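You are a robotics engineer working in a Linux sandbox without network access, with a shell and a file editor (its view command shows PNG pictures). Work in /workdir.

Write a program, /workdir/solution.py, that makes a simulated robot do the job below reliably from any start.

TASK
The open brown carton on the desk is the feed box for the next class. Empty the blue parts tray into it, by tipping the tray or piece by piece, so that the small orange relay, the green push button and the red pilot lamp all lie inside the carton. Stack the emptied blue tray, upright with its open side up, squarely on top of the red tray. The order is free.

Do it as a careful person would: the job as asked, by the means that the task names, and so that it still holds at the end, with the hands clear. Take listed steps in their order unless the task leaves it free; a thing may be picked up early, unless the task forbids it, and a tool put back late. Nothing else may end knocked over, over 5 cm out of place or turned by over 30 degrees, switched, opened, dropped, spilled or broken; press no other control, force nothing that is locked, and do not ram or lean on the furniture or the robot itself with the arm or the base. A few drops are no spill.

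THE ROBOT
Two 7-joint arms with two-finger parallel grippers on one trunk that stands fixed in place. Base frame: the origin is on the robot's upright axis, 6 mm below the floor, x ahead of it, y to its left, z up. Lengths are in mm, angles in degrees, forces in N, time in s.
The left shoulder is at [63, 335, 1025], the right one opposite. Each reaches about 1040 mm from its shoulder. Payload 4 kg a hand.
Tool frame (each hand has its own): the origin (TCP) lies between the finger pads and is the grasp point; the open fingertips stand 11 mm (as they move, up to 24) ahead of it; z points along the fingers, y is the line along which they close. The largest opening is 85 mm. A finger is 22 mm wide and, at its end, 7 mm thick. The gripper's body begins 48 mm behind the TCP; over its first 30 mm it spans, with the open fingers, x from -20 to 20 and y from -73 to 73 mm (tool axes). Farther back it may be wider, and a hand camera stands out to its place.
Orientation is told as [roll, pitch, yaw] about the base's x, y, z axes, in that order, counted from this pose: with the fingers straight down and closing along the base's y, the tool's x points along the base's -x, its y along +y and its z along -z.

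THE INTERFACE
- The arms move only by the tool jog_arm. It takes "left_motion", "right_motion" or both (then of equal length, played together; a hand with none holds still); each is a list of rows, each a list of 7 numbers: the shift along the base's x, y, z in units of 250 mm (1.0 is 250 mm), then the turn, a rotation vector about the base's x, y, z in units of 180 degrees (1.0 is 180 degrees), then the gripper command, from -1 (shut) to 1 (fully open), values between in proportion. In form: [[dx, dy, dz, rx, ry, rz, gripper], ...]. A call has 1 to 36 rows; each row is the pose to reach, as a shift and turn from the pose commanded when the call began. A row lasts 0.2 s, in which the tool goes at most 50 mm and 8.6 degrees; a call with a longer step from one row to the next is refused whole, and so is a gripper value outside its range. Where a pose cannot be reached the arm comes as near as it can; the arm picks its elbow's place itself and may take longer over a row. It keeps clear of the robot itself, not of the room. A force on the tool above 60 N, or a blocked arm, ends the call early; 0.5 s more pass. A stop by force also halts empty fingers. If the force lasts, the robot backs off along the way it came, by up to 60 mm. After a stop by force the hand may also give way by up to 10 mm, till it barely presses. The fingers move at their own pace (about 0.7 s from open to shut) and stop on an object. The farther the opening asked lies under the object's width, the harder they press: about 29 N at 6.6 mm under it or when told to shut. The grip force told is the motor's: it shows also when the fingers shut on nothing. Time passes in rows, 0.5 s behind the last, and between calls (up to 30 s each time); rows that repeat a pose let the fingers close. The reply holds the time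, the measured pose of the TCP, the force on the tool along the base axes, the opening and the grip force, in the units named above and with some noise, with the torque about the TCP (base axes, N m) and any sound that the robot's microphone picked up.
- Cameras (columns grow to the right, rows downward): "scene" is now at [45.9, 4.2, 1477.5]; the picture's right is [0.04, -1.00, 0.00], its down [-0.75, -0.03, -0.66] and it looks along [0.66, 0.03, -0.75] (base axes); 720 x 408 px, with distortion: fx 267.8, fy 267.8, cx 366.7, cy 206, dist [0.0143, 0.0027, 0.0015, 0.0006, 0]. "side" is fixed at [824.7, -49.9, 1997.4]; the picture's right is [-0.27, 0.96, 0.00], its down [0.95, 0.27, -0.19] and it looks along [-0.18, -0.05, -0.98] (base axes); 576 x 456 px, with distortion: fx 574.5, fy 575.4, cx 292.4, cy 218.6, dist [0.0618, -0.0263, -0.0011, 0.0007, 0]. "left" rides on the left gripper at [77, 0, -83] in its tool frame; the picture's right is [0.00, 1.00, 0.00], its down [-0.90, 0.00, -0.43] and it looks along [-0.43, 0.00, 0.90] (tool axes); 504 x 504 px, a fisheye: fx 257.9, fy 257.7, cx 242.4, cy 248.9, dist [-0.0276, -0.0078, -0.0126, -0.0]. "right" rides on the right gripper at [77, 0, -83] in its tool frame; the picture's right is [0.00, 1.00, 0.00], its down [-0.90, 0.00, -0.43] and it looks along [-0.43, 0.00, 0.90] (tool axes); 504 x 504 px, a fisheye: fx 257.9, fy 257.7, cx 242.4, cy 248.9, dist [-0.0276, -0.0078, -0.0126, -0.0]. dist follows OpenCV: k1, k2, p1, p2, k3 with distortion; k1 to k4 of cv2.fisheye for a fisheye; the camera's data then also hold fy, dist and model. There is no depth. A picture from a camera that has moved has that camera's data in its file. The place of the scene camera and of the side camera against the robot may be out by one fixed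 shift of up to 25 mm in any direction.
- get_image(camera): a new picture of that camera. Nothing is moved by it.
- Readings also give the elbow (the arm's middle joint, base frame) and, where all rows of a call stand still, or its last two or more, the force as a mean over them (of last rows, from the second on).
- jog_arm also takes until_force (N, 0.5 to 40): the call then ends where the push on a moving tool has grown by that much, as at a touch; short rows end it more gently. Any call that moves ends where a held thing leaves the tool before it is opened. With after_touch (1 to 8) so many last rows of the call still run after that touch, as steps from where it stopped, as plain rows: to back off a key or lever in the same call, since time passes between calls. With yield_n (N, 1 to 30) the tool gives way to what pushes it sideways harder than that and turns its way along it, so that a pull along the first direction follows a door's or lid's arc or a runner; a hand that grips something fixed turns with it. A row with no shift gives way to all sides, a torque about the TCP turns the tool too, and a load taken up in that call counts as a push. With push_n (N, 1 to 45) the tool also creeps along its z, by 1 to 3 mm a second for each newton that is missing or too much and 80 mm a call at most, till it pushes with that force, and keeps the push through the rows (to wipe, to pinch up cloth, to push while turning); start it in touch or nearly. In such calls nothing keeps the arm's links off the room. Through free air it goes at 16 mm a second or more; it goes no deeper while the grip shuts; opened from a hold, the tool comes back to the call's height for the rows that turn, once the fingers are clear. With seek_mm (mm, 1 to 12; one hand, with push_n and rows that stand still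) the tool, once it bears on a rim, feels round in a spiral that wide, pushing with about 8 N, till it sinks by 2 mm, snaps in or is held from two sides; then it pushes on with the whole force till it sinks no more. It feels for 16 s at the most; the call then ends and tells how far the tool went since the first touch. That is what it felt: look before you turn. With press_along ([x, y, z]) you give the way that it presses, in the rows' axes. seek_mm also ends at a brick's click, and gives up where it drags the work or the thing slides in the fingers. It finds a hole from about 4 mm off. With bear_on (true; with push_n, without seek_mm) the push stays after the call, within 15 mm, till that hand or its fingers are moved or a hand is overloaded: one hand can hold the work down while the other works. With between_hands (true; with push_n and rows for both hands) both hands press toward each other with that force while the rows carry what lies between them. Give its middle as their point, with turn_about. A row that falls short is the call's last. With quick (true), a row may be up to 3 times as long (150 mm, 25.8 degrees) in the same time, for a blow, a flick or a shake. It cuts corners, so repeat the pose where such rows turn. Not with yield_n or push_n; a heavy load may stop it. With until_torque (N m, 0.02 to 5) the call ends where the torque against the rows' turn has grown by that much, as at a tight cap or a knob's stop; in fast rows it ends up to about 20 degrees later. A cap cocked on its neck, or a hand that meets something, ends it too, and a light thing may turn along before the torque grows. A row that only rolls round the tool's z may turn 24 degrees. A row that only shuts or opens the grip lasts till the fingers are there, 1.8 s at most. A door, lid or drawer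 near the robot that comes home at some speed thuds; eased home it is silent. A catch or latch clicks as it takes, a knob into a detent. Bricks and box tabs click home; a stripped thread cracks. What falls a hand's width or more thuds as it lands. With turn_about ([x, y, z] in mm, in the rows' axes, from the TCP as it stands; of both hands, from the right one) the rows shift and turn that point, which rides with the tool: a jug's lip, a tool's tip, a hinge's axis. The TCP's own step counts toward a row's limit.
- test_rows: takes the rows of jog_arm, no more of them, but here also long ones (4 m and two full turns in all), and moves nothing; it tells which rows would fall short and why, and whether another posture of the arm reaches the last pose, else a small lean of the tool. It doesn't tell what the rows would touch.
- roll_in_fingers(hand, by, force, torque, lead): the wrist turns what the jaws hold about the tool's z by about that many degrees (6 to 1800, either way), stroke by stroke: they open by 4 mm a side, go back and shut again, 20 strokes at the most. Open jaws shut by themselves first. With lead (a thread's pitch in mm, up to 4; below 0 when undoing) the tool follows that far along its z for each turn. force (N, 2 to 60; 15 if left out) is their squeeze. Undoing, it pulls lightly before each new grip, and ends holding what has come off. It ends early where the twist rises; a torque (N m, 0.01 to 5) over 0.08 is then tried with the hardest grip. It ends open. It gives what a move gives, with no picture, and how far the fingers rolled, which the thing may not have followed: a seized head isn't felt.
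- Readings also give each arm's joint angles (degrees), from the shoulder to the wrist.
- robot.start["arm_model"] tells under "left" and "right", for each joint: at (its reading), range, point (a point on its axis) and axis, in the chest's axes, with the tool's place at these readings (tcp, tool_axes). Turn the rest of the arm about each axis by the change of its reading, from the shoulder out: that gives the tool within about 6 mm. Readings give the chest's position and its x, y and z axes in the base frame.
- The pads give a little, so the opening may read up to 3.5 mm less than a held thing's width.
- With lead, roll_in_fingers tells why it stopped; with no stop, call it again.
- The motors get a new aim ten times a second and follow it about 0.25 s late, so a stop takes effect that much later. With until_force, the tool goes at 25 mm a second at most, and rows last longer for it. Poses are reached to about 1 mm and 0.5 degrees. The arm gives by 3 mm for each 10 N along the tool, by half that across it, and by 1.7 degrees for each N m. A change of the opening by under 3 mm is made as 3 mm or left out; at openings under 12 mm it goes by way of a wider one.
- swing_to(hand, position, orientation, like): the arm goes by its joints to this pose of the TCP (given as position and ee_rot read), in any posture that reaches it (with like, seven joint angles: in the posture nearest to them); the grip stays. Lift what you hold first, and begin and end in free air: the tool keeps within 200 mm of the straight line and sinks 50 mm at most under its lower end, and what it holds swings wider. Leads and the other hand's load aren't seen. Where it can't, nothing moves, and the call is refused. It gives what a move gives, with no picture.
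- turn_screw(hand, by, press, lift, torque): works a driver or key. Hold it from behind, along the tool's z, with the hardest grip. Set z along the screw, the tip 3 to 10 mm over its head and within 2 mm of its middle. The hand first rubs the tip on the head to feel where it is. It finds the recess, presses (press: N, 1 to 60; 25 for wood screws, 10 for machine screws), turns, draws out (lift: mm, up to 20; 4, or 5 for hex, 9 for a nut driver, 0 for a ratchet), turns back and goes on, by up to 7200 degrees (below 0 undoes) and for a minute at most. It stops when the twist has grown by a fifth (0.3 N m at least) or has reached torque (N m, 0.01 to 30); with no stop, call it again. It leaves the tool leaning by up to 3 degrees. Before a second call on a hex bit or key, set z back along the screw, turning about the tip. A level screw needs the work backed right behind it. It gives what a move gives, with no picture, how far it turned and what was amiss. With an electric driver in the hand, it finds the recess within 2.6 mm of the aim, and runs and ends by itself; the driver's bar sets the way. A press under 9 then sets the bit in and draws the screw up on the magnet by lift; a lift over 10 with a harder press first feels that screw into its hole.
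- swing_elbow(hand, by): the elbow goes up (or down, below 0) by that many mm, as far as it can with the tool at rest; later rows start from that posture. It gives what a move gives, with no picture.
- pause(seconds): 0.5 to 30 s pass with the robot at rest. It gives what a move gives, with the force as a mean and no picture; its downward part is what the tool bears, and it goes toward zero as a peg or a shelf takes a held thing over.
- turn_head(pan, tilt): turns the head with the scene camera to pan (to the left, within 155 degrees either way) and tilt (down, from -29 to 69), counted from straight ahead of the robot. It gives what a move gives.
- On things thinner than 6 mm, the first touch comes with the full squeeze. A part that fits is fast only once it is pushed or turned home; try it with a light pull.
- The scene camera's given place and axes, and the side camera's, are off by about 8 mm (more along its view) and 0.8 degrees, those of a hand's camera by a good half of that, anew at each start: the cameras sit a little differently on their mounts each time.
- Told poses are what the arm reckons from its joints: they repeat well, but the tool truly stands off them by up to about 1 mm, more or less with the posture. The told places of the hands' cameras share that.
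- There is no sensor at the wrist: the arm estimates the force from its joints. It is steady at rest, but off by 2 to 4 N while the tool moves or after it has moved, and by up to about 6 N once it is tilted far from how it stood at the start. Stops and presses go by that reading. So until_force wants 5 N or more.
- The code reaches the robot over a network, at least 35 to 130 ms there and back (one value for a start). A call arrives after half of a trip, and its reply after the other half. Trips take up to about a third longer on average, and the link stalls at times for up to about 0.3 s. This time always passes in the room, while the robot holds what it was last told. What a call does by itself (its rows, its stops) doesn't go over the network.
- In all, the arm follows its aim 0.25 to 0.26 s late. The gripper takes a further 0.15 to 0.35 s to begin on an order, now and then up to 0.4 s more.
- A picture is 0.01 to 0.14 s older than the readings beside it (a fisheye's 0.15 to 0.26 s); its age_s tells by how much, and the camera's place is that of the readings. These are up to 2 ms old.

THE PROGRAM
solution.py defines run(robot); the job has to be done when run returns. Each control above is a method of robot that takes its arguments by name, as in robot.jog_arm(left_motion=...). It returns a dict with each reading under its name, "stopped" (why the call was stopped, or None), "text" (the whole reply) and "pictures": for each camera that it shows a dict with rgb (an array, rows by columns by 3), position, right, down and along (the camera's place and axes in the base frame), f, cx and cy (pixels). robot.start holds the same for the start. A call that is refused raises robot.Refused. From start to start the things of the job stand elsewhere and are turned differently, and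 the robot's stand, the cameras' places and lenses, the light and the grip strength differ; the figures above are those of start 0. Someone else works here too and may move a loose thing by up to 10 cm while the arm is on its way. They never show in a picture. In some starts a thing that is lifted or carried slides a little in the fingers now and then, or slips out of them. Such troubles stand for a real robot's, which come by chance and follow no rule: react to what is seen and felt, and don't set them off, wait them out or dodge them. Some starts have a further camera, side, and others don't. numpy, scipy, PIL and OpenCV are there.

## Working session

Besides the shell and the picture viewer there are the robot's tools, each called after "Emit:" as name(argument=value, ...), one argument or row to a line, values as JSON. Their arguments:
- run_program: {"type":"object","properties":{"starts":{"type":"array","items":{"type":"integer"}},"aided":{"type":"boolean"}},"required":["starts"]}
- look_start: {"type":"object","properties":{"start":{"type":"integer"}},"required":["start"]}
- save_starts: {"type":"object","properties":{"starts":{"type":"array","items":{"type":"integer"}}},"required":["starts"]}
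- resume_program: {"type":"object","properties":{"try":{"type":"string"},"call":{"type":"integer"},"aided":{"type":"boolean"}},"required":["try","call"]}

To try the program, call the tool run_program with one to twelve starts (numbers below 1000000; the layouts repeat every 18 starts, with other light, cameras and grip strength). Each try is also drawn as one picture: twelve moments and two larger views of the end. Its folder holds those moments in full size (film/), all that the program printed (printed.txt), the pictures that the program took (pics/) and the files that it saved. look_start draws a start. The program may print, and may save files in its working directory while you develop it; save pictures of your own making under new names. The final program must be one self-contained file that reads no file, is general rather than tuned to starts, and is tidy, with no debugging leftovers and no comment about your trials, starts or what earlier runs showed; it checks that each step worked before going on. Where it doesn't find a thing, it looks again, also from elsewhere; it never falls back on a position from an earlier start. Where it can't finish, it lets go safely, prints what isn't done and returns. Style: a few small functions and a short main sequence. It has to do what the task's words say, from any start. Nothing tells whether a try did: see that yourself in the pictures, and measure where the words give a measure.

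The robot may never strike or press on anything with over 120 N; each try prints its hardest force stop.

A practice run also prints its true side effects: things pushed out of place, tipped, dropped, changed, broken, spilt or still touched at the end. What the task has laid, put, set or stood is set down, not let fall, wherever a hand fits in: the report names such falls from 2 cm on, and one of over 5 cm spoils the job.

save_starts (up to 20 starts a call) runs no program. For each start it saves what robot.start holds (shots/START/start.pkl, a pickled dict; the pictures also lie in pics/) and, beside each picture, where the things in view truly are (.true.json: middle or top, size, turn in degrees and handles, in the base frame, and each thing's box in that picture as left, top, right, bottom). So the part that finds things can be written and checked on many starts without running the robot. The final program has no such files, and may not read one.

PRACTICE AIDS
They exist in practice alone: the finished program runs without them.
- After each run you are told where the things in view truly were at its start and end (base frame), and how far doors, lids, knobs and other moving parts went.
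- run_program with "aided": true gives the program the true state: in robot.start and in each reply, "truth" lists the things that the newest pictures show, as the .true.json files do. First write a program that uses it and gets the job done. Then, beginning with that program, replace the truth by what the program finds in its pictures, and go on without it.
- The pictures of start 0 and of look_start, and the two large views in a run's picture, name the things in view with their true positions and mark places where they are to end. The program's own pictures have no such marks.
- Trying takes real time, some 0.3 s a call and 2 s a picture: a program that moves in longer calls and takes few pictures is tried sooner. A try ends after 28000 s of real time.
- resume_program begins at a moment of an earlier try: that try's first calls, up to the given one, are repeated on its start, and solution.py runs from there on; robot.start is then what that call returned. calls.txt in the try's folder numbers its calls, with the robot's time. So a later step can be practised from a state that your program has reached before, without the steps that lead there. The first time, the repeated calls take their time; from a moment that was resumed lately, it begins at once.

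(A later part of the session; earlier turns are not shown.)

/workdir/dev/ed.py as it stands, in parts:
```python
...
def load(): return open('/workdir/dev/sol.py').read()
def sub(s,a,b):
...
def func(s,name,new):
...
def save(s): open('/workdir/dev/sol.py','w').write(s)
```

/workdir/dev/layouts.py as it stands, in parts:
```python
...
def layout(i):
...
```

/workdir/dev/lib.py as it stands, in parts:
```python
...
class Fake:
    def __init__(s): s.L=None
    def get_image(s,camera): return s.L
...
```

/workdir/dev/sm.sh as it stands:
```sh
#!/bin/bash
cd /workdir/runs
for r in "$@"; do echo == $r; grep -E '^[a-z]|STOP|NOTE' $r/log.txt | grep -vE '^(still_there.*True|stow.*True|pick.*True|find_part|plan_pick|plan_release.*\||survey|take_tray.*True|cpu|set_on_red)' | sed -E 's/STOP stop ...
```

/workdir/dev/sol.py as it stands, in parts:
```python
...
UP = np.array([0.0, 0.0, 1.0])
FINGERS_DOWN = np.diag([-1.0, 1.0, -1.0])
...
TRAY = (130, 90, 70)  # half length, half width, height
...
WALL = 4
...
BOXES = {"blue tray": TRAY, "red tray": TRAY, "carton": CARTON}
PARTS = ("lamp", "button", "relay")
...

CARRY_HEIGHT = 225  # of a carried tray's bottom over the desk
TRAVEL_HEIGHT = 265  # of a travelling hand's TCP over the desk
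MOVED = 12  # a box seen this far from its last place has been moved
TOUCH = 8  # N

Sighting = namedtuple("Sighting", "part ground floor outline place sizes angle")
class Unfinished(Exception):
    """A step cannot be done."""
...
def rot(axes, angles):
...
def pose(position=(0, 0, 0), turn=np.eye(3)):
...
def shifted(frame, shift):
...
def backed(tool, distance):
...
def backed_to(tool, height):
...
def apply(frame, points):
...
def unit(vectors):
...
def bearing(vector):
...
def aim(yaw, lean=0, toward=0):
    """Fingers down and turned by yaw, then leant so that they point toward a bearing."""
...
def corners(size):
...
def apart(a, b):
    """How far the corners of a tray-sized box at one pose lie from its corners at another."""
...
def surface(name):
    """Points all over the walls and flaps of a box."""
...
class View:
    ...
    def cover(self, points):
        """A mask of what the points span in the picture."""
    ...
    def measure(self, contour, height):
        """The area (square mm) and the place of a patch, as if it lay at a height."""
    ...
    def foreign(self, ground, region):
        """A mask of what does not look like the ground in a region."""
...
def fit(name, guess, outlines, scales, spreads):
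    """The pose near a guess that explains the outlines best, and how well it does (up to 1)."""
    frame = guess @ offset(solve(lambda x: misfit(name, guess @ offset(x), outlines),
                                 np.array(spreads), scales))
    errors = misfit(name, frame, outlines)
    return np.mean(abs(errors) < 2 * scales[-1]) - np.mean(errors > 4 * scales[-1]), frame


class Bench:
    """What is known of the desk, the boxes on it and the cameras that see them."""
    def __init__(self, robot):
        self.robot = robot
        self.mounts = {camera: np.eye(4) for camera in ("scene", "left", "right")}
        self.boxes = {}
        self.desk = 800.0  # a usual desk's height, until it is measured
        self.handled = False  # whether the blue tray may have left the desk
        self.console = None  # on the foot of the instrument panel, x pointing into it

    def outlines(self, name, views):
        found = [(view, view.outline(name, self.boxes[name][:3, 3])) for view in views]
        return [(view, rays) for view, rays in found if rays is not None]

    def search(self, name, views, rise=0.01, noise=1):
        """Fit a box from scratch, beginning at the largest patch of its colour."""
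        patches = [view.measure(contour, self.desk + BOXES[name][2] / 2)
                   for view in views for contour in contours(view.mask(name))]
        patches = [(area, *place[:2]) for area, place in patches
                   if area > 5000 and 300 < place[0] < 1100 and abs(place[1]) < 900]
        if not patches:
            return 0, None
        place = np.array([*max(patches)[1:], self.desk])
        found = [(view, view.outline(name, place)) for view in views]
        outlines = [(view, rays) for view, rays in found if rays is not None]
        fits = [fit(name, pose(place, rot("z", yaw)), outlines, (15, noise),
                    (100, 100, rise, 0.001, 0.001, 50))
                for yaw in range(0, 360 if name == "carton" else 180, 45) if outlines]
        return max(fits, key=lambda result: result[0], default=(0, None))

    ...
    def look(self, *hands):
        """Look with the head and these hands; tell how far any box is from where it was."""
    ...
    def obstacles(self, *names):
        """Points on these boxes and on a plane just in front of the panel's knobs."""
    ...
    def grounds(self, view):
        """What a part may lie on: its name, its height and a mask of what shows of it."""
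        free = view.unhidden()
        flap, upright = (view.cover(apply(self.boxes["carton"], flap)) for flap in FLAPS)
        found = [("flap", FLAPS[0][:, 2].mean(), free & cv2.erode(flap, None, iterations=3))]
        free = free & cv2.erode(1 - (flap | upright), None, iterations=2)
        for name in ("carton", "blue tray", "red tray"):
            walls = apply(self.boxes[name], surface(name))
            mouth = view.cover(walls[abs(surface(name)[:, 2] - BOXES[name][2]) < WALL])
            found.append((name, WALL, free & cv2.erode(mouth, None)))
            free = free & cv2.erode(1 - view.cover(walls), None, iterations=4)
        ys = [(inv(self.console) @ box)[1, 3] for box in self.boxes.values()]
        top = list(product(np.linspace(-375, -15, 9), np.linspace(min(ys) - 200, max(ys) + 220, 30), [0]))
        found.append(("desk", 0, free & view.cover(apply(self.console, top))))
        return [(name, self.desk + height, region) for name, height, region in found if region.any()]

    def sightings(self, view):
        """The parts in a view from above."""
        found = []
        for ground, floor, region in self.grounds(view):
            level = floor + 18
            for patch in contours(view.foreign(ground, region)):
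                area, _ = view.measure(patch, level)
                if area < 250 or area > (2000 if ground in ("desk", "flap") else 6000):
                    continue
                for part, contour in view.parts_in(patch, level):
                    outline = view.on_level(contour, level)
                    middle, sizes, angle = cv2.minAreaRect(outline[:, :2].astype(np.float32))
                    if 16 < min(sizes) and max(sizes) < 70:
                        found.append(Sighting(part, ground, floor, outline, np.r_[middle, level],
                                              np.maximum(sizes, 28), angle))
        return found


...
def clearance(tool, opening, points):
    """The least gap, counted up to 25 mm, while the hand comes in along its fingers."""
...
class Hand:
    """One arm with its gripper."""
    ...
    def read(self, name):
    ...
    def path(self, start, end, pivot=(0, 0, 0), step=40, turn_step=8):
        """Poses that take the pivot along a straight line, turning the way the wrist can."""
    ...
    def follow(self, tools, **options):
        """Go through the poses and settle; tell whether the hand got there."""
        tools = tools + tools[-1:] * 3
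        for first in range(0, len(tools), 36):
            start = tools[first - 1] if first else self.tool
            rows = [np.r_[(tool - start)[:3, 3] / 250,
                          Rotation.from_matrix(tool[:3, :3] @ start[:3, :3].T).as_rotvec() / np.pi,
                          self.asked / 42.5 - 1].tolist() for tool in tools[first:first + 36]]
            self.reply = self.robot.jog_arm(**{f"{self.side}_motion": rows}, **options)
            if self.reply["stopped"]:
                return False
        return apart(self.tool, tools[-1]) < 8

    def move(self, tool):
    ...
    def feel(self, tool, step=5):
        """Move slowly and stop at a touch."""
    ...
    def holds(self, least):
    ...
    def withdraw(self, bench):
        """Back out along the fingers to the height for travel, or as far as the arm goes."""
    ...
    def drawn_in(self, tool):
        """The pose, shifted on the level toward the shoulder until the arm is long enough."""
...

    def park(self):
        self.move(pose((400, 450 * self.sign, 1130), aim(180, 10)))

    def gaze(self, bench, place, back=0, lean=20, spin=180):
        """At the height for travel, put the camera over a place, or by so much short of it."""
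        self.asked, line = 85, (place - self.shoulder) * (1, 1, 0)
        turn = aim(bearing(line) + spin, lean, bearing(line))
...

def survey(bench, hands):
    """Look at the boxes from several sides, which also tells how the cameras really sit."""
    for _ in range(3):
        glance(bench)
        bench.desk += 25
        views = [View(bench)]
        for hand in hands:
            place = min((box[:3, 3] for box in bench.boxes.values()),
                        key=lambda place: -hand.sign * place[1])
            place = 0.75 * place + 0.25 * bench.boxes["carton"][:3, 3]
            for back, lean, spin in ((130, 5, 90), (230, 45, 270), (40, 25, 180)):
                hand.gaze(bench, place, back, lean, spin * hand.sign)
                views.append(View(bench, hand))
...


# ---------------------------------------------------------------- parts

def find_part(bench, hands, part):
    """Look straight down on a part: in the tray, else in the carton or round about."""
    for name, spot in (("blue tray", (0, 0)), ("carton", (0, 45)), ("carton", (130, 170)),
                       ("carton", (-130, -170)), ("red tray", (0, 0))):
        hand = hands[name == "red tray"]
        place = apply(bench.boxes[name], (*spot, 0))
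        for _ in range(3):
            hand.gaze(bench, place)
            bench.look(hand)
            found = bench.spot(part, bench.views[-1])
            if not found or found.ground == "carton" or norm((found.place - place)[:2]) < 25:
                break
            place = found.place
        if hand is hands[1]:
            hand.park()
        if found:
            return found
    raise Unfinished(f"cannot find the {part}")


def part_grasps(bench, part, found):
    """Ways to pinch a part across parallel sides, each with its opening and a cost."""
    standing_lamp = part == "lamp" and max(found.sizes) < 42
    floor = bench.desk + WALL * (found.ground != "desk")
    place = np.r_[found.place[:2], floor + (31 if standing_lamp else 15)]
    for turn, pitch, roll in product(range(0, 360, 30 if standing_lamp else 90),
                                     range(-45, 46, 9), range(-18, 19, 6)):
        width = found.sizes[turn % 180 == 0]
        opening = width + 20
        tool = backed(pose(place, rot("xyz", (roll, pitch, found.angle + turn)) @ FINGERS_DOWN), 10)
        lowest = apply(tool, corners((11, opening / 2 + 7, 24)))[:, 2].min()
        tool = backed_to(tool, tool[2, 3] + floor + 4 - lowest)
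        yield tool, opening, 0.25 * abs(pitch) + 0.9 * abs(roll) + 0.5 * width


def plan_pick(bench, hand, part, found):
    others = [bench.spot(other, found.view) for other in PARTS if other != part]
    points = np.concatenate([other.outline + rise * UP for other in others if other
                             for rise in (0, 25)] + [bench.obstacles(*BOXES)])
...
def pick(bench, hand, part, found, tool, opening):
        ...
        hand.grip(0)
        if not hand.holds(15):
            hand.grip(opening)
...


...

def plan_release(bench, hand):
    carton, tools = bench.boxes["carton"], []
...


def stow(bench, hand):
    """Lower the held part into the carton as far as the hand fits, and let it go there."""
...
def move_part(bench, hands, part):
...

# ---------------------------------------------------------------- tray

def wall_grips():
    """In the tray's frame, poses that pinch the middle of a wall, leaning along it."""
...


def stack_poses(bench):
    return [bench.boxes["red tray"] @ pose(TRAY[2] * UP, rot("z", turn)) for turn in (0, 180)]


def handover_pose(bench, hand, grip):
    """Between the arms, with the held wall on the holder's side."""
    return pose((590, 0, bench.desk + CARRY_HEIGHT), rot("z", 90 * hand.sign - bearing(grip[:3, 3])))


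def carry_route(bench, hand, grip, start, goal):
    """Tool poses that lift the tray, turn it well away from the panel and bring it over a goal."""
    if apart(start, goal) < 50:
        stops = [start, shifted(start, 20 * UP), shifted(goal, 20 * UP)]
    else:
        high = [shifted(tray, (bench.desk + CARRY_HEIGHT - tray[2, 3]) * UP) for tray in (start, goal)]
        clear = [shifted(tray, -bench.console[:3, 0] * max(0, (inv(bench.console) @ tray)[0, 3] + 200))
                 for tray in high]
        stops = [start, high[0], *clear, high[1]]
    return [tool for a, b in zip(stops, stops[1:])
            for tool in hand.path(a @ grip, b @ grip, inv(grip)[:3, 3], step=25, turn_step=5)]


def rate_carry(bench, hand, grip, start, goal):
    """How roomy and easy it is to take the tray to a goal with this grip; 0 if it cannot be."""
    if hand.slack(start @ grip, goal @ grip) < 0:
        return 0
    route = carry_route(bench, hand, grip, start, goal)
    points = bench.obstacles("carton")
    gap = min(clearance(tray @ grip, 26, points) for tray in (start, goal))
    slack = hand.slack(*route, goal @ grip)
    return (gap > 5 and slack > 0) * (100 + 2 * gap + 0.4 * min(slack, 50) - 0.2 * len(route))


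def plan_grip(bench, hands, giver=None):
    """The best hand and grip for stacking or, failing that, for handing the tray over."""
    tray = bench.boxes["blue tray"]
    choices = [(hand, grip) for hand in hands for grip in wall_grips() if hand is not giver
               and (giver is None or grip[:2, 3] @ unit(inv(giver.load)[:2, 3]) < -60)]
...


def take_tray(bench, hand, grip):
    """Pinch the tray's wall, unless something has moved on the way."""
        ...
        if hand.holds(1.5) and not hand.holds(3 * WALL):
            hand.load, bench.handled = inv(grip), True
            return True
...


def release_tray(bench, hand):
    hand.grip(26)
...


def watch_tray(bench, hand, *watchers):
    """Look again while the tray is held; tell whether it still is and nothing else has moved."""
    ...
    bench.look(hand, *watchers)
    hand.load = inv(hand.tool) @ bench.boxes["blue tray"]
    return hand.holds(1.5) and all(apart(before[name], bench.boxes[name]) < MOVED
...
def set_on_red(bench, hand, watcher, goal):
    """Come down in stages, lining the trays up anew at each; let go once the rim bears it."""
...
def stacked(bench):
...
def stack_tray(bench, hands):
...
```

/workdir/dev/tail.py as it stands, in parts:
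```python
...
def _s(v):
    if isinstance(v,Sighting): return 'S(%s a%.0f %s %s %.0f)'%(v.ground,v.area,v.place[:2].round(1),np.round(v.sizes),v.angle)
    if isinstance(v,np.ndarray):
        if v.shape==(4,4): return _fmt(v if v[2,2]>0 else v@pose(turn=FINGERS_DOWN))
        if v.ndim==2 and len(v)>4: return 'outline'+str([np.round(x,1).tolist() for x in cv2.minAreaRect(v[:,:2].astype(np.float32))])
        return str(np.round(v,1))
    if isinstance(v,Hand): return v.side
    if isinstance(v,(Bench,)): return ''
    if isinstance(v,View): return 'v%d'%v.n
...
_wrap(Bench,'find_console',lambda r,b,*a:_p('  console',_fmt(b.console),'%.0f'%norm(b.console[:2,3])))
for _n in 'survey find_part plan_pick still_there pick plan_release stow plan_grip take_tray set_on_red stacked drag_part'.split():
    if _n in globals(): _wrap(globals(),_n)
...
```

```bash
cd /workdir/dev; cat > e7.py <<'E'
from ed import *
s=load()
# ---- bench
s=sub(s,'''        self.robot = robot
        self.mounts''','''        self.robot = robot
        self.hands = Hand(robot, "left"), Hand(robot, "right")
        self.mounts''')
s=sub(s,"        self.handled = False  # whether the blue tray may have left the desk\n","")
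s=sub(s,'''pointing into it

''','''pointing into it
        self.views, self.seen = [], set()  # of the last look

    @property
    def holder(self):
        return next((hand for hand in self.hands if hand.load is not None), None)

    def other(self, hand):
        return self.hands[hand is self.hands[0]]

    def off_console(self, place, gap):
        """The shift that brings a place at least so far in front of the panel."""
        return -self.console[:3, 0] * max(0, apply(inv(self.console), place)[0] + gap)

''')
s=func(s,'track','''
    def settled(self, frame):
        """A pose made level, on the desk or on the red tray's rim."""
        height = self.desk + TRAY[2] * (frame[2, 3] > self.desk + TRAY[2] / 2)
        return pose((*frame[:2, 3], height), rot("z", bearing(frame[:3, 0])))

    def track(self, name, views):
        """Bring a box's pose up to date; tell whether the views bear it out."""
        outlines, last = self.outlines(name, views), self.boxes[name]
        guess, spreads = (last, FREE) if name == "blue tray" and self.holder else (self.settled(last), LEVEL)
        tries = [lambda: fit(name, guess, outlines, (3, 1), spreads),
                 lambda: fit(name, guess, outlines, (30, 6, 1), 20 * spreads),
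                 lambda: self.search(name, views)]
        if name == "blue tray":
            tries.append(lambda: fit(name, last, outlines, (30, 6, 1), 20 * FREE))
        quality = 0.2
        for attempt in tries:
            better, frame = attempt() if quality < 0.7 else (0, None)
            if better > quality + 0.15:
                quality, self.boxes[name] = better, frame
        return quality > 0.2
''')
s=sub(s,'''(up to 1)."""
''','''(up to 1)."""
    if not outlines:
        return 0, None
''')
s=sub(s,''', 45) if outlines]
        return max(fits, key=lambda result: result[0], default=(0, None))''',''', 45)]
        return max(fits, key=lambda result: result[0])''')
s=sub(s,"CARRY_HEIGHT = 225",'''# How far a box is expected to shift and turn between two looks: standing, and in the hand.
LEVEL = np.array([5, 5, 0.01, 0.001, 0.001, 3])
FREE = np.array([5, 5, 3, 1.5, 1.5, 3])

CARRY_HEIGHT = 225''')
s=sub(s,'''            found.append((name, WALL, free & cv2.erode(mouth, None)))
''','''            depth = view.cover(walls[surface(name)[:, 2] < 55])
            found.append((name, WALL, free & depth & cv2.erode(mouth, None)))
''')
s=sub(s,'''                area, _ = view.measure(patch, level)
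                if area < 250 or area > (2000 if ground in ("desk", "flap") else 6000):''','''                area, place = view.measure(patch, level)
                if (not 250 < area < (2000 if ground in ("desk", "flap") else 6000)
                        or norm(place[:2] - view.frame[:2, 3]) > 210):''')
s=sub(s,'''np.r_[middle, level],
                                              np.maximum(sizes, 28), angle))''','''np.r_[middle, level],
                                              sizes, angle))''')
# ---- hand
s=sub(s,'''            if self.reply["stopped"]:
                return False
''','''            if self.reply["stopped"]:
                self.reply = self.robot.pause(seconds=0.6)
                return False
''')
s=func(s,'park','''
    def park(self):
        rest = pose((400, 450 * self.sign, 1130), aim(180, 10))
        if apart(self.tool, rest) > 20:
            self.move(rest)
''')
s=s.replace("def survey(bench, hands):","def survey(bench):").replace("        for hand in hands:\n            place = min(","        for hand in bench.hands:\n            place = min(")
head=s[:s.index("# ---------------------------------------------------------------- parts")]
def keep(name):
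    import re
    m=re.search(r'^(@.*\n)?def '+name+r'\(.*?(?=^\n\n)',s,re.M|re.S) if name!='deepest' else None
    a=s.index('def '+name+'('); b=s.index('\n\n\n',a); return s[a:b]+'\n\n\n'
parts='''# ---------------------------------------------------------------- parts

def find_part(bench, places, tries):
    """Look down on the places in turn, and then straight down on a part outside the carton."""
    for place in places:
        for again in (True, True, False):
            hand = bench.hands[int(place[1] < -180)]
            bench.other(hand).park()
            hand.gaze(bench, place + bench.off_console(place, 80))
            bench.look(hand)
            loose = [found for found in bench.sightings(bench.views[-1])
                     if found.ground != "carton" and tries[found.part] < 8]
            if not loose:
                break
            found = min(loose, key=lambda found: (tries[found.part], PARTS.index(found.part)))
            if not again or norm((found.place - place)[:2]) < 25:
                return found
            place = found.place
    return None


def desk_places(bench):
    """Places all over the desk's top, those between the blue tray and the carton first."""
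    ys = [(inv(bench.console) @ bench.boxes[name])[1, 3] for name in BOXES]
    grid = product((-90, -310), np.arange(max(ys) + 160, min(ys) - 160, -170), [0])
    between = (bench.boxes["blue tray"] + bench.boxes["carton"])[:3, 3] / 2
    return [between, *sorted(apply(bench.console, list(grid)), key=lambda place: norm(place - between))]


def around(bench, found):
    """Points on all that stands round a part."""
    others = [other.outline + rise * UP for other in bench.sightings(bench.views[-1])
              if norm(other.place - found.place) > 10 for rise in (0, 25)]
    return np.concatenate([bench.obstacles(*BOXES), *others])


def pinches(found):
    """Ways to pinch a part across parallel sides: the pose, the opening and a cost."""
    standing_lamp = found.part == "lamp" and 25 < min(found.sizes) <= max(found.sizes) < 42
    place = np.r_[found.place[:2], found.floor + (31 if standing_lamp else 15)]
    for turn, pitch, roll, spare in product(range(0, 360, 30 if standing_lamp else 90),
                                            range(-45, 46, 9), range(-18, 19, 6), (20, 10)):
        width = max(found.sizes[turn % 180 == 0], 28)
        tool = backed(pose(place, rot("xyz", (roll, pitch, found.angle + turn)) @ FINGERS_DOWN), 10)
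        lowest = apply(tool, corners((11, (width + spare) / 2 + 7, 24)))[:, 2].min()
        tool = backed_to(tool, tool[2, 3] + found.floor + 4 - lowest)
        yield tool, width + spare, 0.25 * abs(pitch) + 0.9 * abs(roll) + 0.7 * width - 1.2 * spare


def presses(found):
    """Ways to set the shut fingertips on top of a part."""
    for yaw, lean, toward in product(range(0, 360, 30), (10, 20, 30), range(0, 360, 30)):
        yield backed(pose(found.place, aim(yaw, lean, toward)), 24), 0, 0.2 * lean


def best_way(bench, ways, points):
    """The hand, pose and opening of the way that has most room and is within reach, if any."""
    plans = []
    for (tool, opening, cost), hand in product(ways, bench.hands):
        slack = hand.slack(tool, backed_to(tool, bench.desk + TRAVEL_HEIGHT))
        gap = clearance(tool, opening, points) if slack > 0 else 0
        if gap > 2:
            merit = 2 * min(gap, 14) + 0.2 * min(slack, 15) - cost + 15 * (hand.side == "left")
            plans.append((merit, hand, tool, opening))
    return max(plans, key=lambda plan: plan[0])[1:] if plans else None


def has_gone(bench, found):
    """Whether the newest view shows bare ground where a part was found."""
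    view = bench.views[-1]
    spot = view.cover(found.place + corners((5, 5, 5)))
    return any(ground == found.ground and region[spot > 0].mean() > 0.9
               and view.foreign(ground, region)[spot > 0].mean() < 0.4
               for ground, _, region in bench.grounds(view))


def approach(bench, found, hand, tool, opening):
    """Come to just short of a part; tell whether everything is still where it was."""
    bench.other(hand).park()
    hand.asked = min(opening, 85)
    stages = ((hand.move, backed_to(tool, bench.desk + TRAVEL_HEIGHT)),
              (hand.move, backed(tool, 140)), (hand.feel, backed(tool, 55)))
    return all(go(stage) and bench.look(hand) < MOVED for go, stage in stages) and not has_gone(bench, found)


def pick(bench, found, hand, tool, opening):
    """Take a part and lift it; tell whether it is held."""
    if approach(bench, found, hand, tool, opening) and (hand.feel(tool) or apart(hand.tool, tool) < 6):
        hand.grip(0)
        if not hand.holds(THINNEST_PART):
            hand.grip(opening)
    hand.withdraw(bench)
    return hand.holds(THINNEST_PART)


def drag(bench, found, hand, tool, opening):
    """With the fingertips on top of it, draw a part away from the walls that hem it in."""
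    away = found.place - around(bench, found)
    away = away[abs(away[:, 2]) < 30] * (1, 1, 0)
    shift = 40 * unit(np.exp(-norm(away, axis=1) / 20) @ unit(away))
    if approach(bench, found, hand, tool, opening) and not hand.feel(backed(tool, -6), step=3):
        hand.follow(hand.path(hand.tool, shifted(hand.tool, shift), step=4), push_n=6)


@lru_cache(None)
'''+keep('deepest')+keep('plan_release')+keep('stow').replace('holds(15)','holds(THINNEST_PART)')+'''def move_part(bench, found, tries):
    """Try once to get a part into the carton; tell whether it was let go inside."""
    points = around(bench, found)
    pinch = best_way(bench, pinches(found), points)
    if not pinch or tries % 4 == 3:
        press = tries and best_way(bench, presses(found), points)
        if press:
            drag(bench, found, *press)
            press[0].withdraw(bench)
        return False
    hand, tool, opening = pinch
    stowed = pick(bench, found, *pinch) and stow(bench, hand)
    if hand.holds(THINNEST_PART):
        hand.move(backed_to(tool, bench.desk + TRAVEL_HEIGHT))
        hand.feel(tool)
        hand.grip(opening)
    hand.withdraw(bench)
    return stowed


def gather(bench, missing, search_desk):
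    """Move parts into the carton, from the blue tray and, if asked, from the rest of the desk."""
    tries = Counter()
    while found := find_part(bench, [bench.boxes["blue tray"][:3, 3]]
                             + (desk_places(bench) if missing else []), tries):
        if move_part(bench, found, tries[found.part]):
            missing.discard(found.part)
        tries[found.part] += 1


'''
parts=parts.replace("def gather(bench, missing, search_desk):","def gather(bench, missing):").replace("from the blue tray and, if asked, from the rest of the desk","from the blue tray and, while any is missing, from the desk")
parts+='''def look_into_carton(bench, missing):
    """Strike off the missing parts that lie in the carton."""
    hand = bench.hands[0]
    bench.other(hand).park()
    for spot in ((0, 45), (-70, 80), (70, 120)):
        if missing:
            hand.gaze(bench, apply(bench.boxes["carton"], (*spot, 0)))
            bench.look(hand)
            missing -= {found.part for found in bench.sightings(bench.views[-1]) if found.ground == "carton"}


'''
tray='''# ---------------------------------------------------------------- tray

'''+keep('wall_grips')+keep('stack_poses')+'''def handover_pose(bench, hand, grip):
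    """Over the desk between the arms, with the held wall on the holder's side."""
    place = np.array([640, 0, bench.desk + CARRY_HEIGHT])
    return pose(place + bench.off_console(place, 250), rot("z", 90 * hand.sign - bearing(grip[:3, 3])))


def lifted(bench, tray, goal):
    """A tray's pose, high enough to be carried to a goal."""
    near = norm((tray - goal)[:2, 3]) < 40 and tray[:3, 0] @ goal[:3, 0] > 0.95
    height = min(goal[2, 3] + 80 if near else np.inf, bench.desk + CARRY_HEIGHT)
    return shifted(tray, (height - tray[2, 3]) * UP)


def carry_route(bench, hand, grip, start, goal):
    """Tool poses that lift the tray, turn it well away from the panel and bring it over a goal."""
    high = lifted(bench, start, goal)
    over = shifted(goal, (high - goal)[2, 3] * UP)
    gap = 200 * (norm((high - over)[:2]) > 40)
    clear = [pose(tray[:3, 3] + bench.off_console(tray[:3, 3], gap), rot("z", bearing(tray[:3, 0])))
             for tray in (high, over)]
    stops = [start, high, *clear, over]
    return [tool for a, b in zip(stops, stops[1:])
            for tool in hand.path(a @ grip, b @ grip, inv(grip)[:3, 3], step=25, turn_step=5)]


'''+keep('rate_carry')+keep('plan_grip').replace('bench, hands, giver','bench, giver').replace('in hands for','in bench.hands for')+keep('take_tray').replace("hand.load, bench.handled = inv(grip), True","hand.load = inv(hand.tool) @ bench.boxes[\"blue tray\"]")+keep('release_tray')+keep('watch_tray')+'''def set_on_red(bench, hand, goal):
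    """Come down in stages, lining the trays up anew at each; let go once the rim bears it."""
    def over(height):
        seat = max(stack_poses(bench), key=lambda seat: seat[:3, 0] @ goal[:3, 0])
        return shifted(seat, height * UP) @ inv(hand.load)

    watcher, wrist = bench.other(hand), apply(over(0), (0, 0, -310))
    place = np.array([450, watcher.sign * (300 + max(watcher.sign * np.array([wrist[1], goal[1, 3]]))),
                      bench.desk + TRAVEL_HEIGHT])
    toward = bearing(goal[:3, 3] - place)
    watcher.move(watcher.drawn_in(pose(place, aim(toward + 180, 55, toward))))
    if (watch_tray(bench, hand, watcher)
            and all(hand.feel(over(height)) and watch_tray(bench, hand, watcher) for height in (80, 20, 6))):
        hand.feel(over(4))
        hand.feel(over(-6), step=2)
        if abs(hand.tool[2, 3] - over(0)[2, 3]) < 4:
            release_tray(bench, hand)
    watcher.park()


def carry_tray(bench, hand):
    """Take the held tray to the red one or, where this hand cannot, give it to the other."""
    def route(goal):
        return carry_route(bench, hand, inv(hand.load), hand.tool @ hand.load, goal)

    grip, tray = inv(hand.load), hand.tool @ hand.load
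    rates = [rate_carry(bench, hand, grip, tray, goal) for goal in stack_poses(bench)]
    goal = stack_poses(bench)[np.argmax(rates)] if max(rates) else handover_pose(bench, hand, grip)
    if not (hand.follow(hand.path(hand.tool, lifted(bench, tray, goal) @ grip, step=25))
            and watch_tray(bench, hand) and hand.follow(route(goal))):
        return
    if max(rates):
        set_on_red(bench, hand, goal)
    elif watch_tray(bench, hand) and take_tray(bench, *plan_grip(bench, hand)):
        release_tray(bench, hand)
        hand.park()


'''+keep('stacked')+'''def stack_tray(bench):
    for _ in range(14):
        if bench.holder is None:
            for hand in bench.hands:
                hand.park()
            bench.look()
            if stacked(bench):
                return
            take_tray(bench, *plan_grip(bench))
        elif bench.holder.holds(1.5):
            carry_tray(bench, bench.holder)
        else:
            release_tray(bench, bench.holder)
    raise Unfinished("the blue tray is not stacked squarely on the red one")


def run(robot):
    bench, missing = Bench(robot), set(PARTS)
    try:
        for hand in bench.hands:
            hand.park()
        survey(bench)
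        gather(bench, missing)
        look_into_carton(bench, missing)
        stack_tray(bench)
        print("Done: the blue tray is on the red one. missing:", missing)
    except (Unfinished, robot.Refused) as trouble:
        print(f"Not done: {trouble}")
'''
s=head+parts+tray
s=sub(s,"TOUCH = 8","THINNEST_PART = 17\nTOUCH = 8")
save(s)
t=open('tail.py').read().replace("'S(%s a%.0f %s %s %.0f)'%(v.ground,v.area,","'S(%s %s %s %s %.0f)'%(v.part,v.ground,").replace("plan_pick still_there","best_way has_gone drag")
t=t.replace("    if isinstance(v,Hand): return v.side","    if isinstance(v,Hand): return v.side\n    if isinstance(v,(Counter,)) or hasattr(v,'__next__') or isinstance(v,list) and len(v)>4: return ''").replace("if v.ndim==2 and len(v)>4: return 'outline'+str([np.round(x,1).tolist() for x in cv2.minAreaRect(v[:,:2].astype(np.float32))])","if v.ndim==2 and len(v)>4: return ''")
open('tail.py','w').write(t)
E
python e7.py; python sp3.py '01[01]_*'; cat sol.py tail.py > ../solution.py; sed -i 's/still_there.\*True/has_gone.*False/; s/plan_pick|/best_way.*\\||/' sm.sh; cat layouts.py | head -30
```

```text
import json,glob,numpy as np
def layout(i):
    o={}
    for f in glob.glob(f'/workdir/shots/{i}/pics/*.true.json'):
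        for t in json.load(open(f))['things']:
            n={'open carton':'carton','parts tray':'blue' if t['centre'][1]>-100 else 'red','relay':'relay','spare button':'button','pilot lamp':'lamp'}.get(t['name'])
            if n: o[n]=np.array([*t['centre'][:2],t['foot_top_z'][0],t['yaw']])
    return oTraceback (most recent call last):
  File "/workdir/dev/sp3.py", line 5, in <module>
    for b,who,ids in looks(run,lambda w:w.startswith('gaze')):
                     ~~~~~^^^^^^^^^^^^^^^^^^^^^^^^^^^^^^^^^^^
  File "/workdir/dev/data.py", line 6, in looks
    b=Bench(Fake()); who=''
  File "/workdir/dev/sol.py", line 292, in __init__
    self.hands = Hand(robot, "left"), Hand(robot, "right")
                 ~~~~^^^^^^^^^^^^^^^
  File "/workdir/dev/sol.py", line 469, in __init__
    self.reply, self.asked = robot.start, 85
                             ^^^^^^^^^^^
AttributeError: 'Fake' object has no attribute 'start'
```

```bash
cd /workdir/dev; sed -i 's/def __init__(s): s.L=None/def __init__(s): s.L=None; s.start={}/' lib.py; python sp3.py '01[01]_*'; cat > mc1.py <<'E'
# Monte-Carlo of the pick planner: random lying parts in the tray
from lib import *
from layouts import layout
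import time,json
rng=np.random.default_rng(int(sys.argv[1]) if len(sys.argv)>1 else 0)
CONSOLE={}
def bench(i):
    L=layout(i); b=Bench(Fake()); b.desk=L['blue'][2]
    b.boxes={n:pose((*L[k][:2],b.desk),rot('z',L[k][3])) for n,k in (('blue tray','blue'),('red tray','red'),('carton','carton'))}
    R=pose(b.desk*UP,rot('z',L['blue'][3]-90)); d=None
    for f in glob.glob(f'/workdir/shots/{i}/pics/*.true.json'):
        for t in json.load(open(f))['things']:
            if t['name']=='second power console voltage knob': d=apply(inv(R),t['centre'])[0]+12
    if d is None: d=max(930,max(apply(inv(R)@b.boxes[n],corners(BOXES[n]))[:,0].max() for n in BOXES)+60)
    b.console=R@pose((d,0,0)); return b,L
if __name__=='__main__':
  res=Counter(); t0=time.time()
  for k in range(72):
    b,L=bench(k%18); part,sz=[('lamp',(32,32)),('lamp',(49,31)),('button',(36,30)),('button',(44,34)),('relay',(39,32))][k%5]
    ang=rng.uniform(0,180); c=apply(pose(turn=rot('z',ang)),corners((sz[0]/2-1,sz[1]/2-1,0))).max(0)[:2]
    if sz==(32,32): c=np.array((15,15))
    lim=np.array((126,86))-c; p=np.clip(rng.uniform(-1.3,1.3,2)*lim,-lim,lim)
    f=Sighting(part,'blue tray',b.desk+4,None,apply(b.boxes['blue tray'],(*p,22)),sz,ang+L['blue'][3])
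    pts=b.obstacles(*BOXES); w=best_way(b,pinches(f),pts)
    r='pinch' if w else 'press' if best_way(b,presses(f),pts) else 'none'
    res[r]+=1
    if r!='pinch': print(k%18,part,sz,round(ang),(lim-abs(p)).round(),r)
  print(res,(time.time()-t0)/72)
E
python mc1.py
```

```text
0 lamp (32, 32) 115 [45.  0.] press
1 lamp (49, 31) 3 [19.  0.] none
3 button (44, 34) 168 [18.  0.] press
4 relay (39, 32) 154 [ 0. 26.] press
8 button (44, 34) 111 [72.  0.] press
12 button (36, 30) 87 [0. 0.] press
17 button (36, 30) 43 [2. 0.] press
1 relay (39, 32) 143 [31.  0.] press
2 lamp (32, 32) 73 [24.  0.] press
4 button (36, 30) 36 [ 0. 42.] press
5 button (44, 34) 19 [67.  0.] none
7 lamp (32, 32) 77 [76.  0.] press
11 relay (39, 32) 168 [ 0. 27.] press
12 lamp (32, 32) 167 [0. 0.] press
13 lamp (49, 31) 155 [0. 0.] none
14 button (36, 30) 27 [0. 0.] press
17 lamp (32, 32) 97 [94.  0.] none
2 button (44, 34) 136 [96.  0.] press
4 lamp (32, 32) 62 [91.  0.] none
12 button (44, 34) 73 [0. 0.] press
13 relay (39, 32) 148 [80.  9.] press
16 button (36, 30) 170 [3. 4.] none
0 relay (39, 32) 88 [ 0. 19.] press
5 relay (39, 32) 173 [ 0. 24.] press
8 button (36, 30) 71 [ 0. 55.] press
10 relay (39, 32) 94 [0. 0.] press
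11 lamp (32, 32) 103 [ 0. 21.] press
14 button (44, 34) 104 [77.  0.] press
Counter({'pinch': 44, 'press': 22, 'none': 6}) 0.36926498015721637Traceback (most recent call last):
  File "/workdir/dev/sp3.py", line 10, in <module>
    if d>(30 if s.ground=='carton' else 12): msg.append(('FALSE',s.part,s.ground,s.place.round().tolist(),s.sizes.round().tolist()))
                                                                                                          ^^^^^^^^^^^^^
AttributeError: 'tuple' object has no attribute 'round'. Did you mean: 'count'?
```

Emit:
run_program(
  starts=[3,6,7,11,12,13],
  aided=true,
)

```text
start 3: the program ran to its end; ended at 565 s after 344 calls; force stops 0; side effects: none; picture: runs/012_start3/film.png
truly, at the start (base frame, mm): relay middle [764.0, -55.0, 829.0], turned -7.0 degrees; open carton middle [761.0, -250.0, 913.0], turned -24.0 degrees; spare button middle [774.0, 32.0, 840.0], turned -7.0 degrees; pilot lamp middle [783.0, 102.0, 842.0], turned -7.0 degrees; parts tray middle [774.0, 32.0, 850.0], turned 83.0 degrees; parts tray middle [676.0, -548.0, 850.0], turned -31.0 degrees
truly, at the end (base frame, mm): relay middle [783.0, -227.0, 829.0], turned -158.0 degrees; open carton middle [761.0, -251.0, 913.0], turned -24.0 degrees; spare button middle [844.0, -257.0, 840.0], turned 73.0 degrees; pilot lamp middle [772.0, -270.0, 832.0], turned -114.0 degrees; parts tray middle [678.0, -549.0, 920.0], turned -31.0 degrees; parts tray middle [676.0, -548.0, 850.0], turned -31.0 degrees; second power console direct voltage knob middle [930.0, -512.0, 935.0], turned to 0.0 degrees (shut 0.0, open 240.0); second power console direct current switch middle [946.0, -413.0, 915.0], turned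 to -7.0 degrees (shut -7.0, open 7.0); second milliammeter input switch middle [969.0, -546.0, 1250.0], turned to -7.0 degrees (shut -7.0, open 7.0); second voltmeter input switch middle [994.0, -346.0, 1250.0], turned to -7.0 degrees (shut -7.0, open 7.0); second desk right drawer middle [729.0, -437.0, 695.0], slid to 0.0 (shut 0.0, open 320.0); second delay timer power switch middle [947.0, -728.0, 1227.0], turned to -7.0 degrees (shut -7.0, open 7.0); terminal strip middle [649.0, -426.0, 676.0], turned -93.0 degrees; fuse holder middle [632.0, -542.0, 685.0], turned -100.0 degrees; terminal strip middle [662.0, -310.0, 676.0], turned -94.0 degrees
truly, parts that move: second clamp meter jaw trigger turns from 0 (shut) to 28 (open) degrees: -0 at the start, -0 to -0 on the way, -0 at the end; clamp meter second range knob turns from 0 (shut) to 150 (open) degrees: 0 at the start, 0 to 0 on the way, 0 at the end; second power console voltage knob turns from 0 (shut) to 228 (open) degrees: -0 at the start, -0 to -0 on the way, -0 at the end; second logic module gate knob turns from 0 (shut) to 100 (open) degrees: -0 at the start, -0 to -0 on the way, -0 at the end; second logic module second input switch turns from -7 (shut) to 7 (open) degrees: -7 at the start, -7 to -7 on the way, -7 at the end; second resistance box hundreds knob turns from 0 (shut) to 270 (open) degrees: 270 at the start, 270 to 270 on the way, 270 at the end; second logic module first input switch turns from -7 (shut) to 7 (open) degrees: -7 at the start, -7 to -7 on the way, -7 at the end; second resistance box tens knob turns from 0 (shut) to 270 (open) degrees: 0 at the start, 0 to 0 on the way, 0 at the end
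Not done: the blue tray is not stacked squarely on the red one

start 6: the program ran to its end; ended at 353 s after 192 calls; force stops 0; side effects: none; picture: runs/012_start6/film.png
truly, at the start (base frame, mm): relay middle [620.0, 240.0, 829.0], turned 6.0 degrees; open carton middle [620.0, -24.0, 913.0], turned 6.0 degrees; spare button middle [611.0, 327.0, 840.0], turned 6.0 degrees; pilot lamp middle [604.0, 397.0, 842.0], turned 6.0 degrees; parts tray middle [611.0, 327.0, 850.0], turned 96.0 degrees; parts tray middle [680.0, -325.0, 850.0], turned 129.0 degrees
truly, at the end (base frame, mm): relay middle [659.0, 8.0, 829.0], turned -175.0 degrees; open carton middle [621.0, -24.0, 913.0], turned 6.0 degrees; spare button middle [602.0, -2.0, 834.0], turned -71.0 degrees; pilot lamp middle [710.0, 8.0, 832.0], turned -174.0 degrees; parts tray middle [679.0, -324.0, 920.0], turned 128.0 degrees; parts tray middle [680.0, -325.0, 850.0], turned 129.0 degrees; second clamp meter jaw trigger middle [558.0, 579.0, 832.0], turned to -0.0 degrees (shut 0.0, open 28.0); clamp meter second range knob middle [606.0, 608.0, 859.0], turned to 0.0 degrees (shut 0.0, open 150.0); clamp meter middle [604.0, 608.0, 832.0], turned 96.0 degrees
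truly, parts that move: second clamp meter jaw trigger turns from 0 (shut) to 28 (open) degrees: -0 at the start, -0 to -0 on the way, -0 at the end; clamp meter second range knob turns from 0 (shut) to 150 (open) degrees: 0 at the start, 0 to 0 on the way, 0 at the end; second power console voltage knob turns from 0 (shut) to 228 (open) degrees: -0 at the start, -0 to -0 on the way, -0 at the end; second logic module gate knob turns from 0 (shut) to 100 (open) degrees: -0 at the start, -0 to -0 on the way, -0 at the end; second logic module second input switch turns from -7 (shut) to 7 (open) degrees: -7 at the start, -7 to -7 on the way, -7 at the end; second logic module first input switch turns from -7 (shut) to 7 (open) degrees: -7 at the start, -7 to -7 on the way, -7 at the end; second resistance box hundreds knob turns from 0 (shut) to 270 (open) degrees: 270 at the start, 270 to 270 on the way, 270 at the end; second desk left drawer slides from 0 (shut) to 320 (open) mm: 0 at the start, 0 to 0 on the way, 0 at the end
Done: the blue tray is on the red one. missing: set()

start 7: the program ran to its end; ended at 529 s after 330 calls; force stops 0; side effects: none; picture: runs/012_start7/film.png
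truly, at the start (base frame, mm): relay middle [644.0, 224.0, 830.0], turned 4.0 degrees; open carton middle [707.0, -33.0, 913.0], turned 14.0 degrees; spare button middle [638.0, 312.0, 841.0], turned 4.0 degrees; pilot lamp middle [633.0, 382.0, 843.0], turned 4.0 degrees; parts tray middle [638.0, 312.0, 851.0], turned 94.0 degrees; parts tray middle [730.0, -375.0, 851.0], turned 129.0 degrees
truly, at the end (base frame, mm): relay middle [695.0, -82.0, 838.0], turned -148.0 degrees; open carton middle [707.0, -33.0, 913.0], turned 14.0 degrees; spare button middle [753.0, -420.0, 905.0], turned -42.0 degrees; pilot lamp middle [675.0, -31.0, 843.0], turned -130.0 degrees; parts tray middle [730.0, -373.0, 921.0], turned 129.0 degrees; parts tray middle [730.0, -375.0, 851.0], turned 129.0 degrees; second clamp meter jaw trigger middle [593.0, 566.0, 833.0], turned to -0.0 degrees (shut 0.0, open 28.0); clamp meter second range knob middle [642.0, 593.0, 860.0], turned to 0.0 degrees (shut 0.0, open 150.0); clamp meter middle [640.0, 593.0, 833.0], turned 94.0 degrees
truly, parts that move: second clamp meter jaw trigger turns from 0 (shut) to 28 (open) degrees: -0 at the start, -0 to -0 on the way, -0 at the end; clamp meter second range knob turns from 0 (shut) to 150 (open) degrees: 0 at the start, 0 to 0 on the way, 0 at the end; second power console voltage knob turns from 0 (shut) to 228 (open) degrees: -0 at the start, -0 to -0 on the way, -0 at the end; second desk left drawer slides from 0 (shut) to 320 (open) mm: 0 at the start, 0 to 0 on the way, 0 at the end; second logic module gate knob turns from 0 (shut) to 100 (open) degrees: -0 at the start, -0 to -0 on the way, -0 at the end; second logic module second input switch turns from -7 (shut) to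 7 (open) degrees: -7 at the start, -7 to -7 on the way, -7 at the end; second resistance box hundreds knob turns from 0 (shut) to 270 (open) degrees: 270 at the start, 270 to 270 on the way, 270 at the end; second logic module first input switch turns from -7 (shut) to 7 (open) degrees: -7 at the start, -7 to -7 on the way, -7 at the end
Done: the blue tray is on the red one. missing: {'button'}

start 11: the program ran to its end; ended at 392 s after 206 calls; force stops 0; side effects: tray relays is still touched; picture: runs/012_start11/film.png
truly, at the start (base frame, mm): relay middle [671.0, 212.0, 828.0], turned 6.0 degrees; open carton middle [692.0, 23.0, 912.0], turned 3.0 degrees; spare button middle [662.0, 300.0, 839.0], turned 6.0 degrees; pilot lamp middle [655.0, 370.0, 841.0], turned 6.0 degrees; parts tray middle [662.0, 300.0, 849.0], turned 96.0 degrees; parts tray middle [746.0, -298.0, 849.0], turned 34.0 degrees
truly, at the end (base frame, mm): relay middle [701.0, 75.0, 836.0], turned -33.0 degrees; open carton middle [692.0, 23.0, 912.0], turned 3.0 degrees; spare button middle [695.0, 4.0, 836.0], turned -27.0 degrees; pilot lamp middle [774.0, 14.0, 831.0], turned 20.0 degrees; parts tray middle [695.0, 263.0, 849.0], turned 98.0 degrees; parts tray middle [746.0, -298.0, 849.0], turned 34.0 degrees; second clamp meter jaw trigger middle [609.0, 552.0, 831.0], turned to -0.0 degrees (shut 0.0, open 28.0); second desk left drawer middle [720.0, 326.0, 694.0], slid to 0.0 (shut 0.0, open 320.0); clamp meter second range knob middle [657.0, 581.0, 858.0], turned to 0.0 degrees (shut 0.0, open 150.0); clamp meter middle [655.0, 581.0, 831.0], turned 96.0 degrees; second power console start button middle [917.0, 499.0, 894.0],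 slid to -0.0 (shut 0.0, open 3.0); second power console voltage knob middle [931.0, 307.0, 929.0], turned to -0.0 degrees (shut 0.0, open 228.0); second power console stop button middle [911.0, 556.0, 894.0], slid to -0.0 (shut 0.0, open 3.0); second power console emergency stop button middle [879.0, 619.0, 894.0], slid to 0.0 (shut 0.0, open 8.0)
truly, parts that move: second clamp meter jaw trigger turns from 0 (shut) to 28 (open) degrees: -0 at the start, -0 to -0 on the way, -0 at the end; clamp meter second range knob turns from 0 (shut) to 150 (open) degrees: 0 at the start, 0 to 0 on the way, 0 at the end; second power console voltage knob turns from 0 (shut) to 228 (open) degrees: -0 at the start, -0 to -0 on the way, -0 at the end; second logic module second input switch turns from -7 (shut) to 7 (open) degrees: -7 at the start, -7 to -7 on the way, -7 at the end; second logic module gate knob turns from 0 (shut) to 100 (open) degrees: -0 at the start, -0 to -0 on the way, -0 at the end; second logic module first input switch turns from -7 (shut) to 7 (open) degrees: -7 at the start, -7 to -7 on the way, -7 at the end; second desk left drawer slides from 0 (shut) to 320 (open) mm: 0 at the start, 0 to 0 on the way, 0 at the end; second resistance box hundreds knob turns from 0 (shut) to 270 (open) degrees: 270 at the start, 270 to 270 on the way, 270 at the end
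Not done: the blue tray is not stacked squarely on the red one

start 12: the program ran to its end; ended at 285 s after 153 calls; force stops 0; side effects: none; picture: runs/012_start12/film.png
truly, at the start (base frame, mm): relay middle [680.0, 24.0, 829.0], turned -5.0 degrees; open carton middle [641.0, -194.0, 912.0], turned 12.0 degrees; spare button middle [688.0, 112.0, 839.0], turned -5.0 degrees; pilot lamp middle [694.0, 182.0, 842.0], turned -5.0 degrees; parts tray middle [688.0, 112.0, 849.0], turned 85.0 degrees; parts tray middle [597.0, -480.0, 849.0], turned 39.0 degrees
truly, at the end (base frame, mm): relay middle [637.0, -216.0, 829.0], turned -158.0 degrees; open carton middle [643.0, -193.0, 912.0], turned 12.0 degrees; spare button middle [729.0, -231.0, 833.0], turned 120.0 degrees; pilot lamp middle [579.0, -168.0, 832.0], turned -93.0 degrees; parts tray middle [596.0, -479.0, 919.0], turned 38.0 degrees; parts tray middle [597.0, -480.0, 849.0], turned 39.0 degrees; second clamp meter jaw trigger middle [685.0, 369.0, 831.0], turned to -0.0 degrees (shut 0.0, open 28.0); clamp meter second range knob middle [738.0, 389.0, 859.0], turned to 0.0 degrees (shut 0.0, open 150.0)
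truly, parts that move: second clamp meter jaw trigger turns from 0 (shut) to 28 (open) degrees: -0 at the start, -0 to -0 on the way, -0 at the end; clamp meter second range knob turns from 0 (shut) to 150 (open) degrees: 0 at the start, 0 to 0 on the way, 0 at the end; second power console voltage knob turns from 0 (shut) to 228 (open) degrees: -0 at the start, -0 to -0 on the way, -0 at the end; second logic module gate knob turns from 0 (shut) to 100 (open) degrees: -0 at the start, -0 to -0 on the way, -0 at the end; second logic module second input switch turns from -7 (shut) to 7 (open) degrees: -7 at the start, -7 to -7 on the way, -7 at the end; second resistance box hundreds knob turns from 0 (shut) to 270 (open) degrees: 270 at the start, 270 to 270 on the way, 270 at the end; second logic module first input switch turns from -7 (shut) to 7 (open) degrees: -7 at the start, -7 to -7 on the way, -7 at the end; second resistance box tens knob turns from 0 (shut) to 270 (open) degrees: 0 at the start, 0 to 0 on the way, 0 at the end
Done: the blue tray is on the red one. missing: set()

start 13: the program ran to its end; ended at 374 s after 203 calls; force stops 0; side effects: none; picture: runs/012_start13/film.png
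truly, at the start (base frame, mm): relay middle [756.0, 99.0, 834.0], turned 5.0 degrees; open carton middle [734.0, -132.0, 917.0], turned 2.0 degrees; spare button middle [749.0, 186.0, 845.0], turned 5.0 degrees; pilot lamp middle [743.0, 256.0, 847.0], turned 5.0 degrees; parts tray middle [749.0, 186.0, 855.0], turned 95.0 degrees; parts tray middle [777.0, -432.0, 855.0], turned 81.0 degrees
truly, at the end (base frame, mm): relay middle [770.0, -66.0, 842.0], turned -178.0 degrees; open carton middle [733.0, -132.0, 917.0], turned 2.0 degrees; spare button middle [710.0, -148.0, 845.0], turned 92.0 degrees; pilot lamp middle [794.0, -101.0, 837.0], turned 76.0 degrees; parts tray middle [778.0, -432.0, 925.0], turned 81.0 degrees; parts tray middle [777.0, -432.0, 855.0], turned 81.0 degrees; second clamp meter jaw trigger middle [699.0, 439.0, 837.0], turned to -0.0 degrees (shut 0.0, open 28.0); clamp meter second range knob middle [749.0, 468.0, 864.0], turned to 0.0 degrees (shut 0.0, open 150.0)
truly, parts that move: second clamp meter jaw trigger turns from 0 (shut) to 28 (open) degrees: -0 at the start, -0 to -0 on the way, -0 at the end; clamp meter second range knob turns from 0 (shut) to 150 (open) degrees: 0 at the start, 0 to 0 on the way, 0 at the end; second power console voltage knob turns from 0 (shut) to 228 (open) degrees: -0 at the start, -0 to -0 on the way, -0 at the end; second logic module gate knob turns from 0 (shut) to 100 (open) degrees: -0 at the start, -0 to -0 on the way, -0 at the end; second logic module second input switch turns from -7 (shut) to 7 (open) degrees: -7 at the start, -7 to -7 on the way, -7 at the end; second logic module first input switch turns from -7 (shut) to 7 (open) degrees: -7 at the start, -7 to -7 on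 the way, -7 at the end; second resistance box hundreds knob turns from 0 (shut) to 270 (open) degrees: 270 at the start, 270 to 270 on the way, 270 at the end; second desk left drawer slides from 0 (shut) to 320 (open) mm: 0 at the start, 0 to 0 on the way, 0 at the end
Done: the blue tray is on the red one. missing: set()
```

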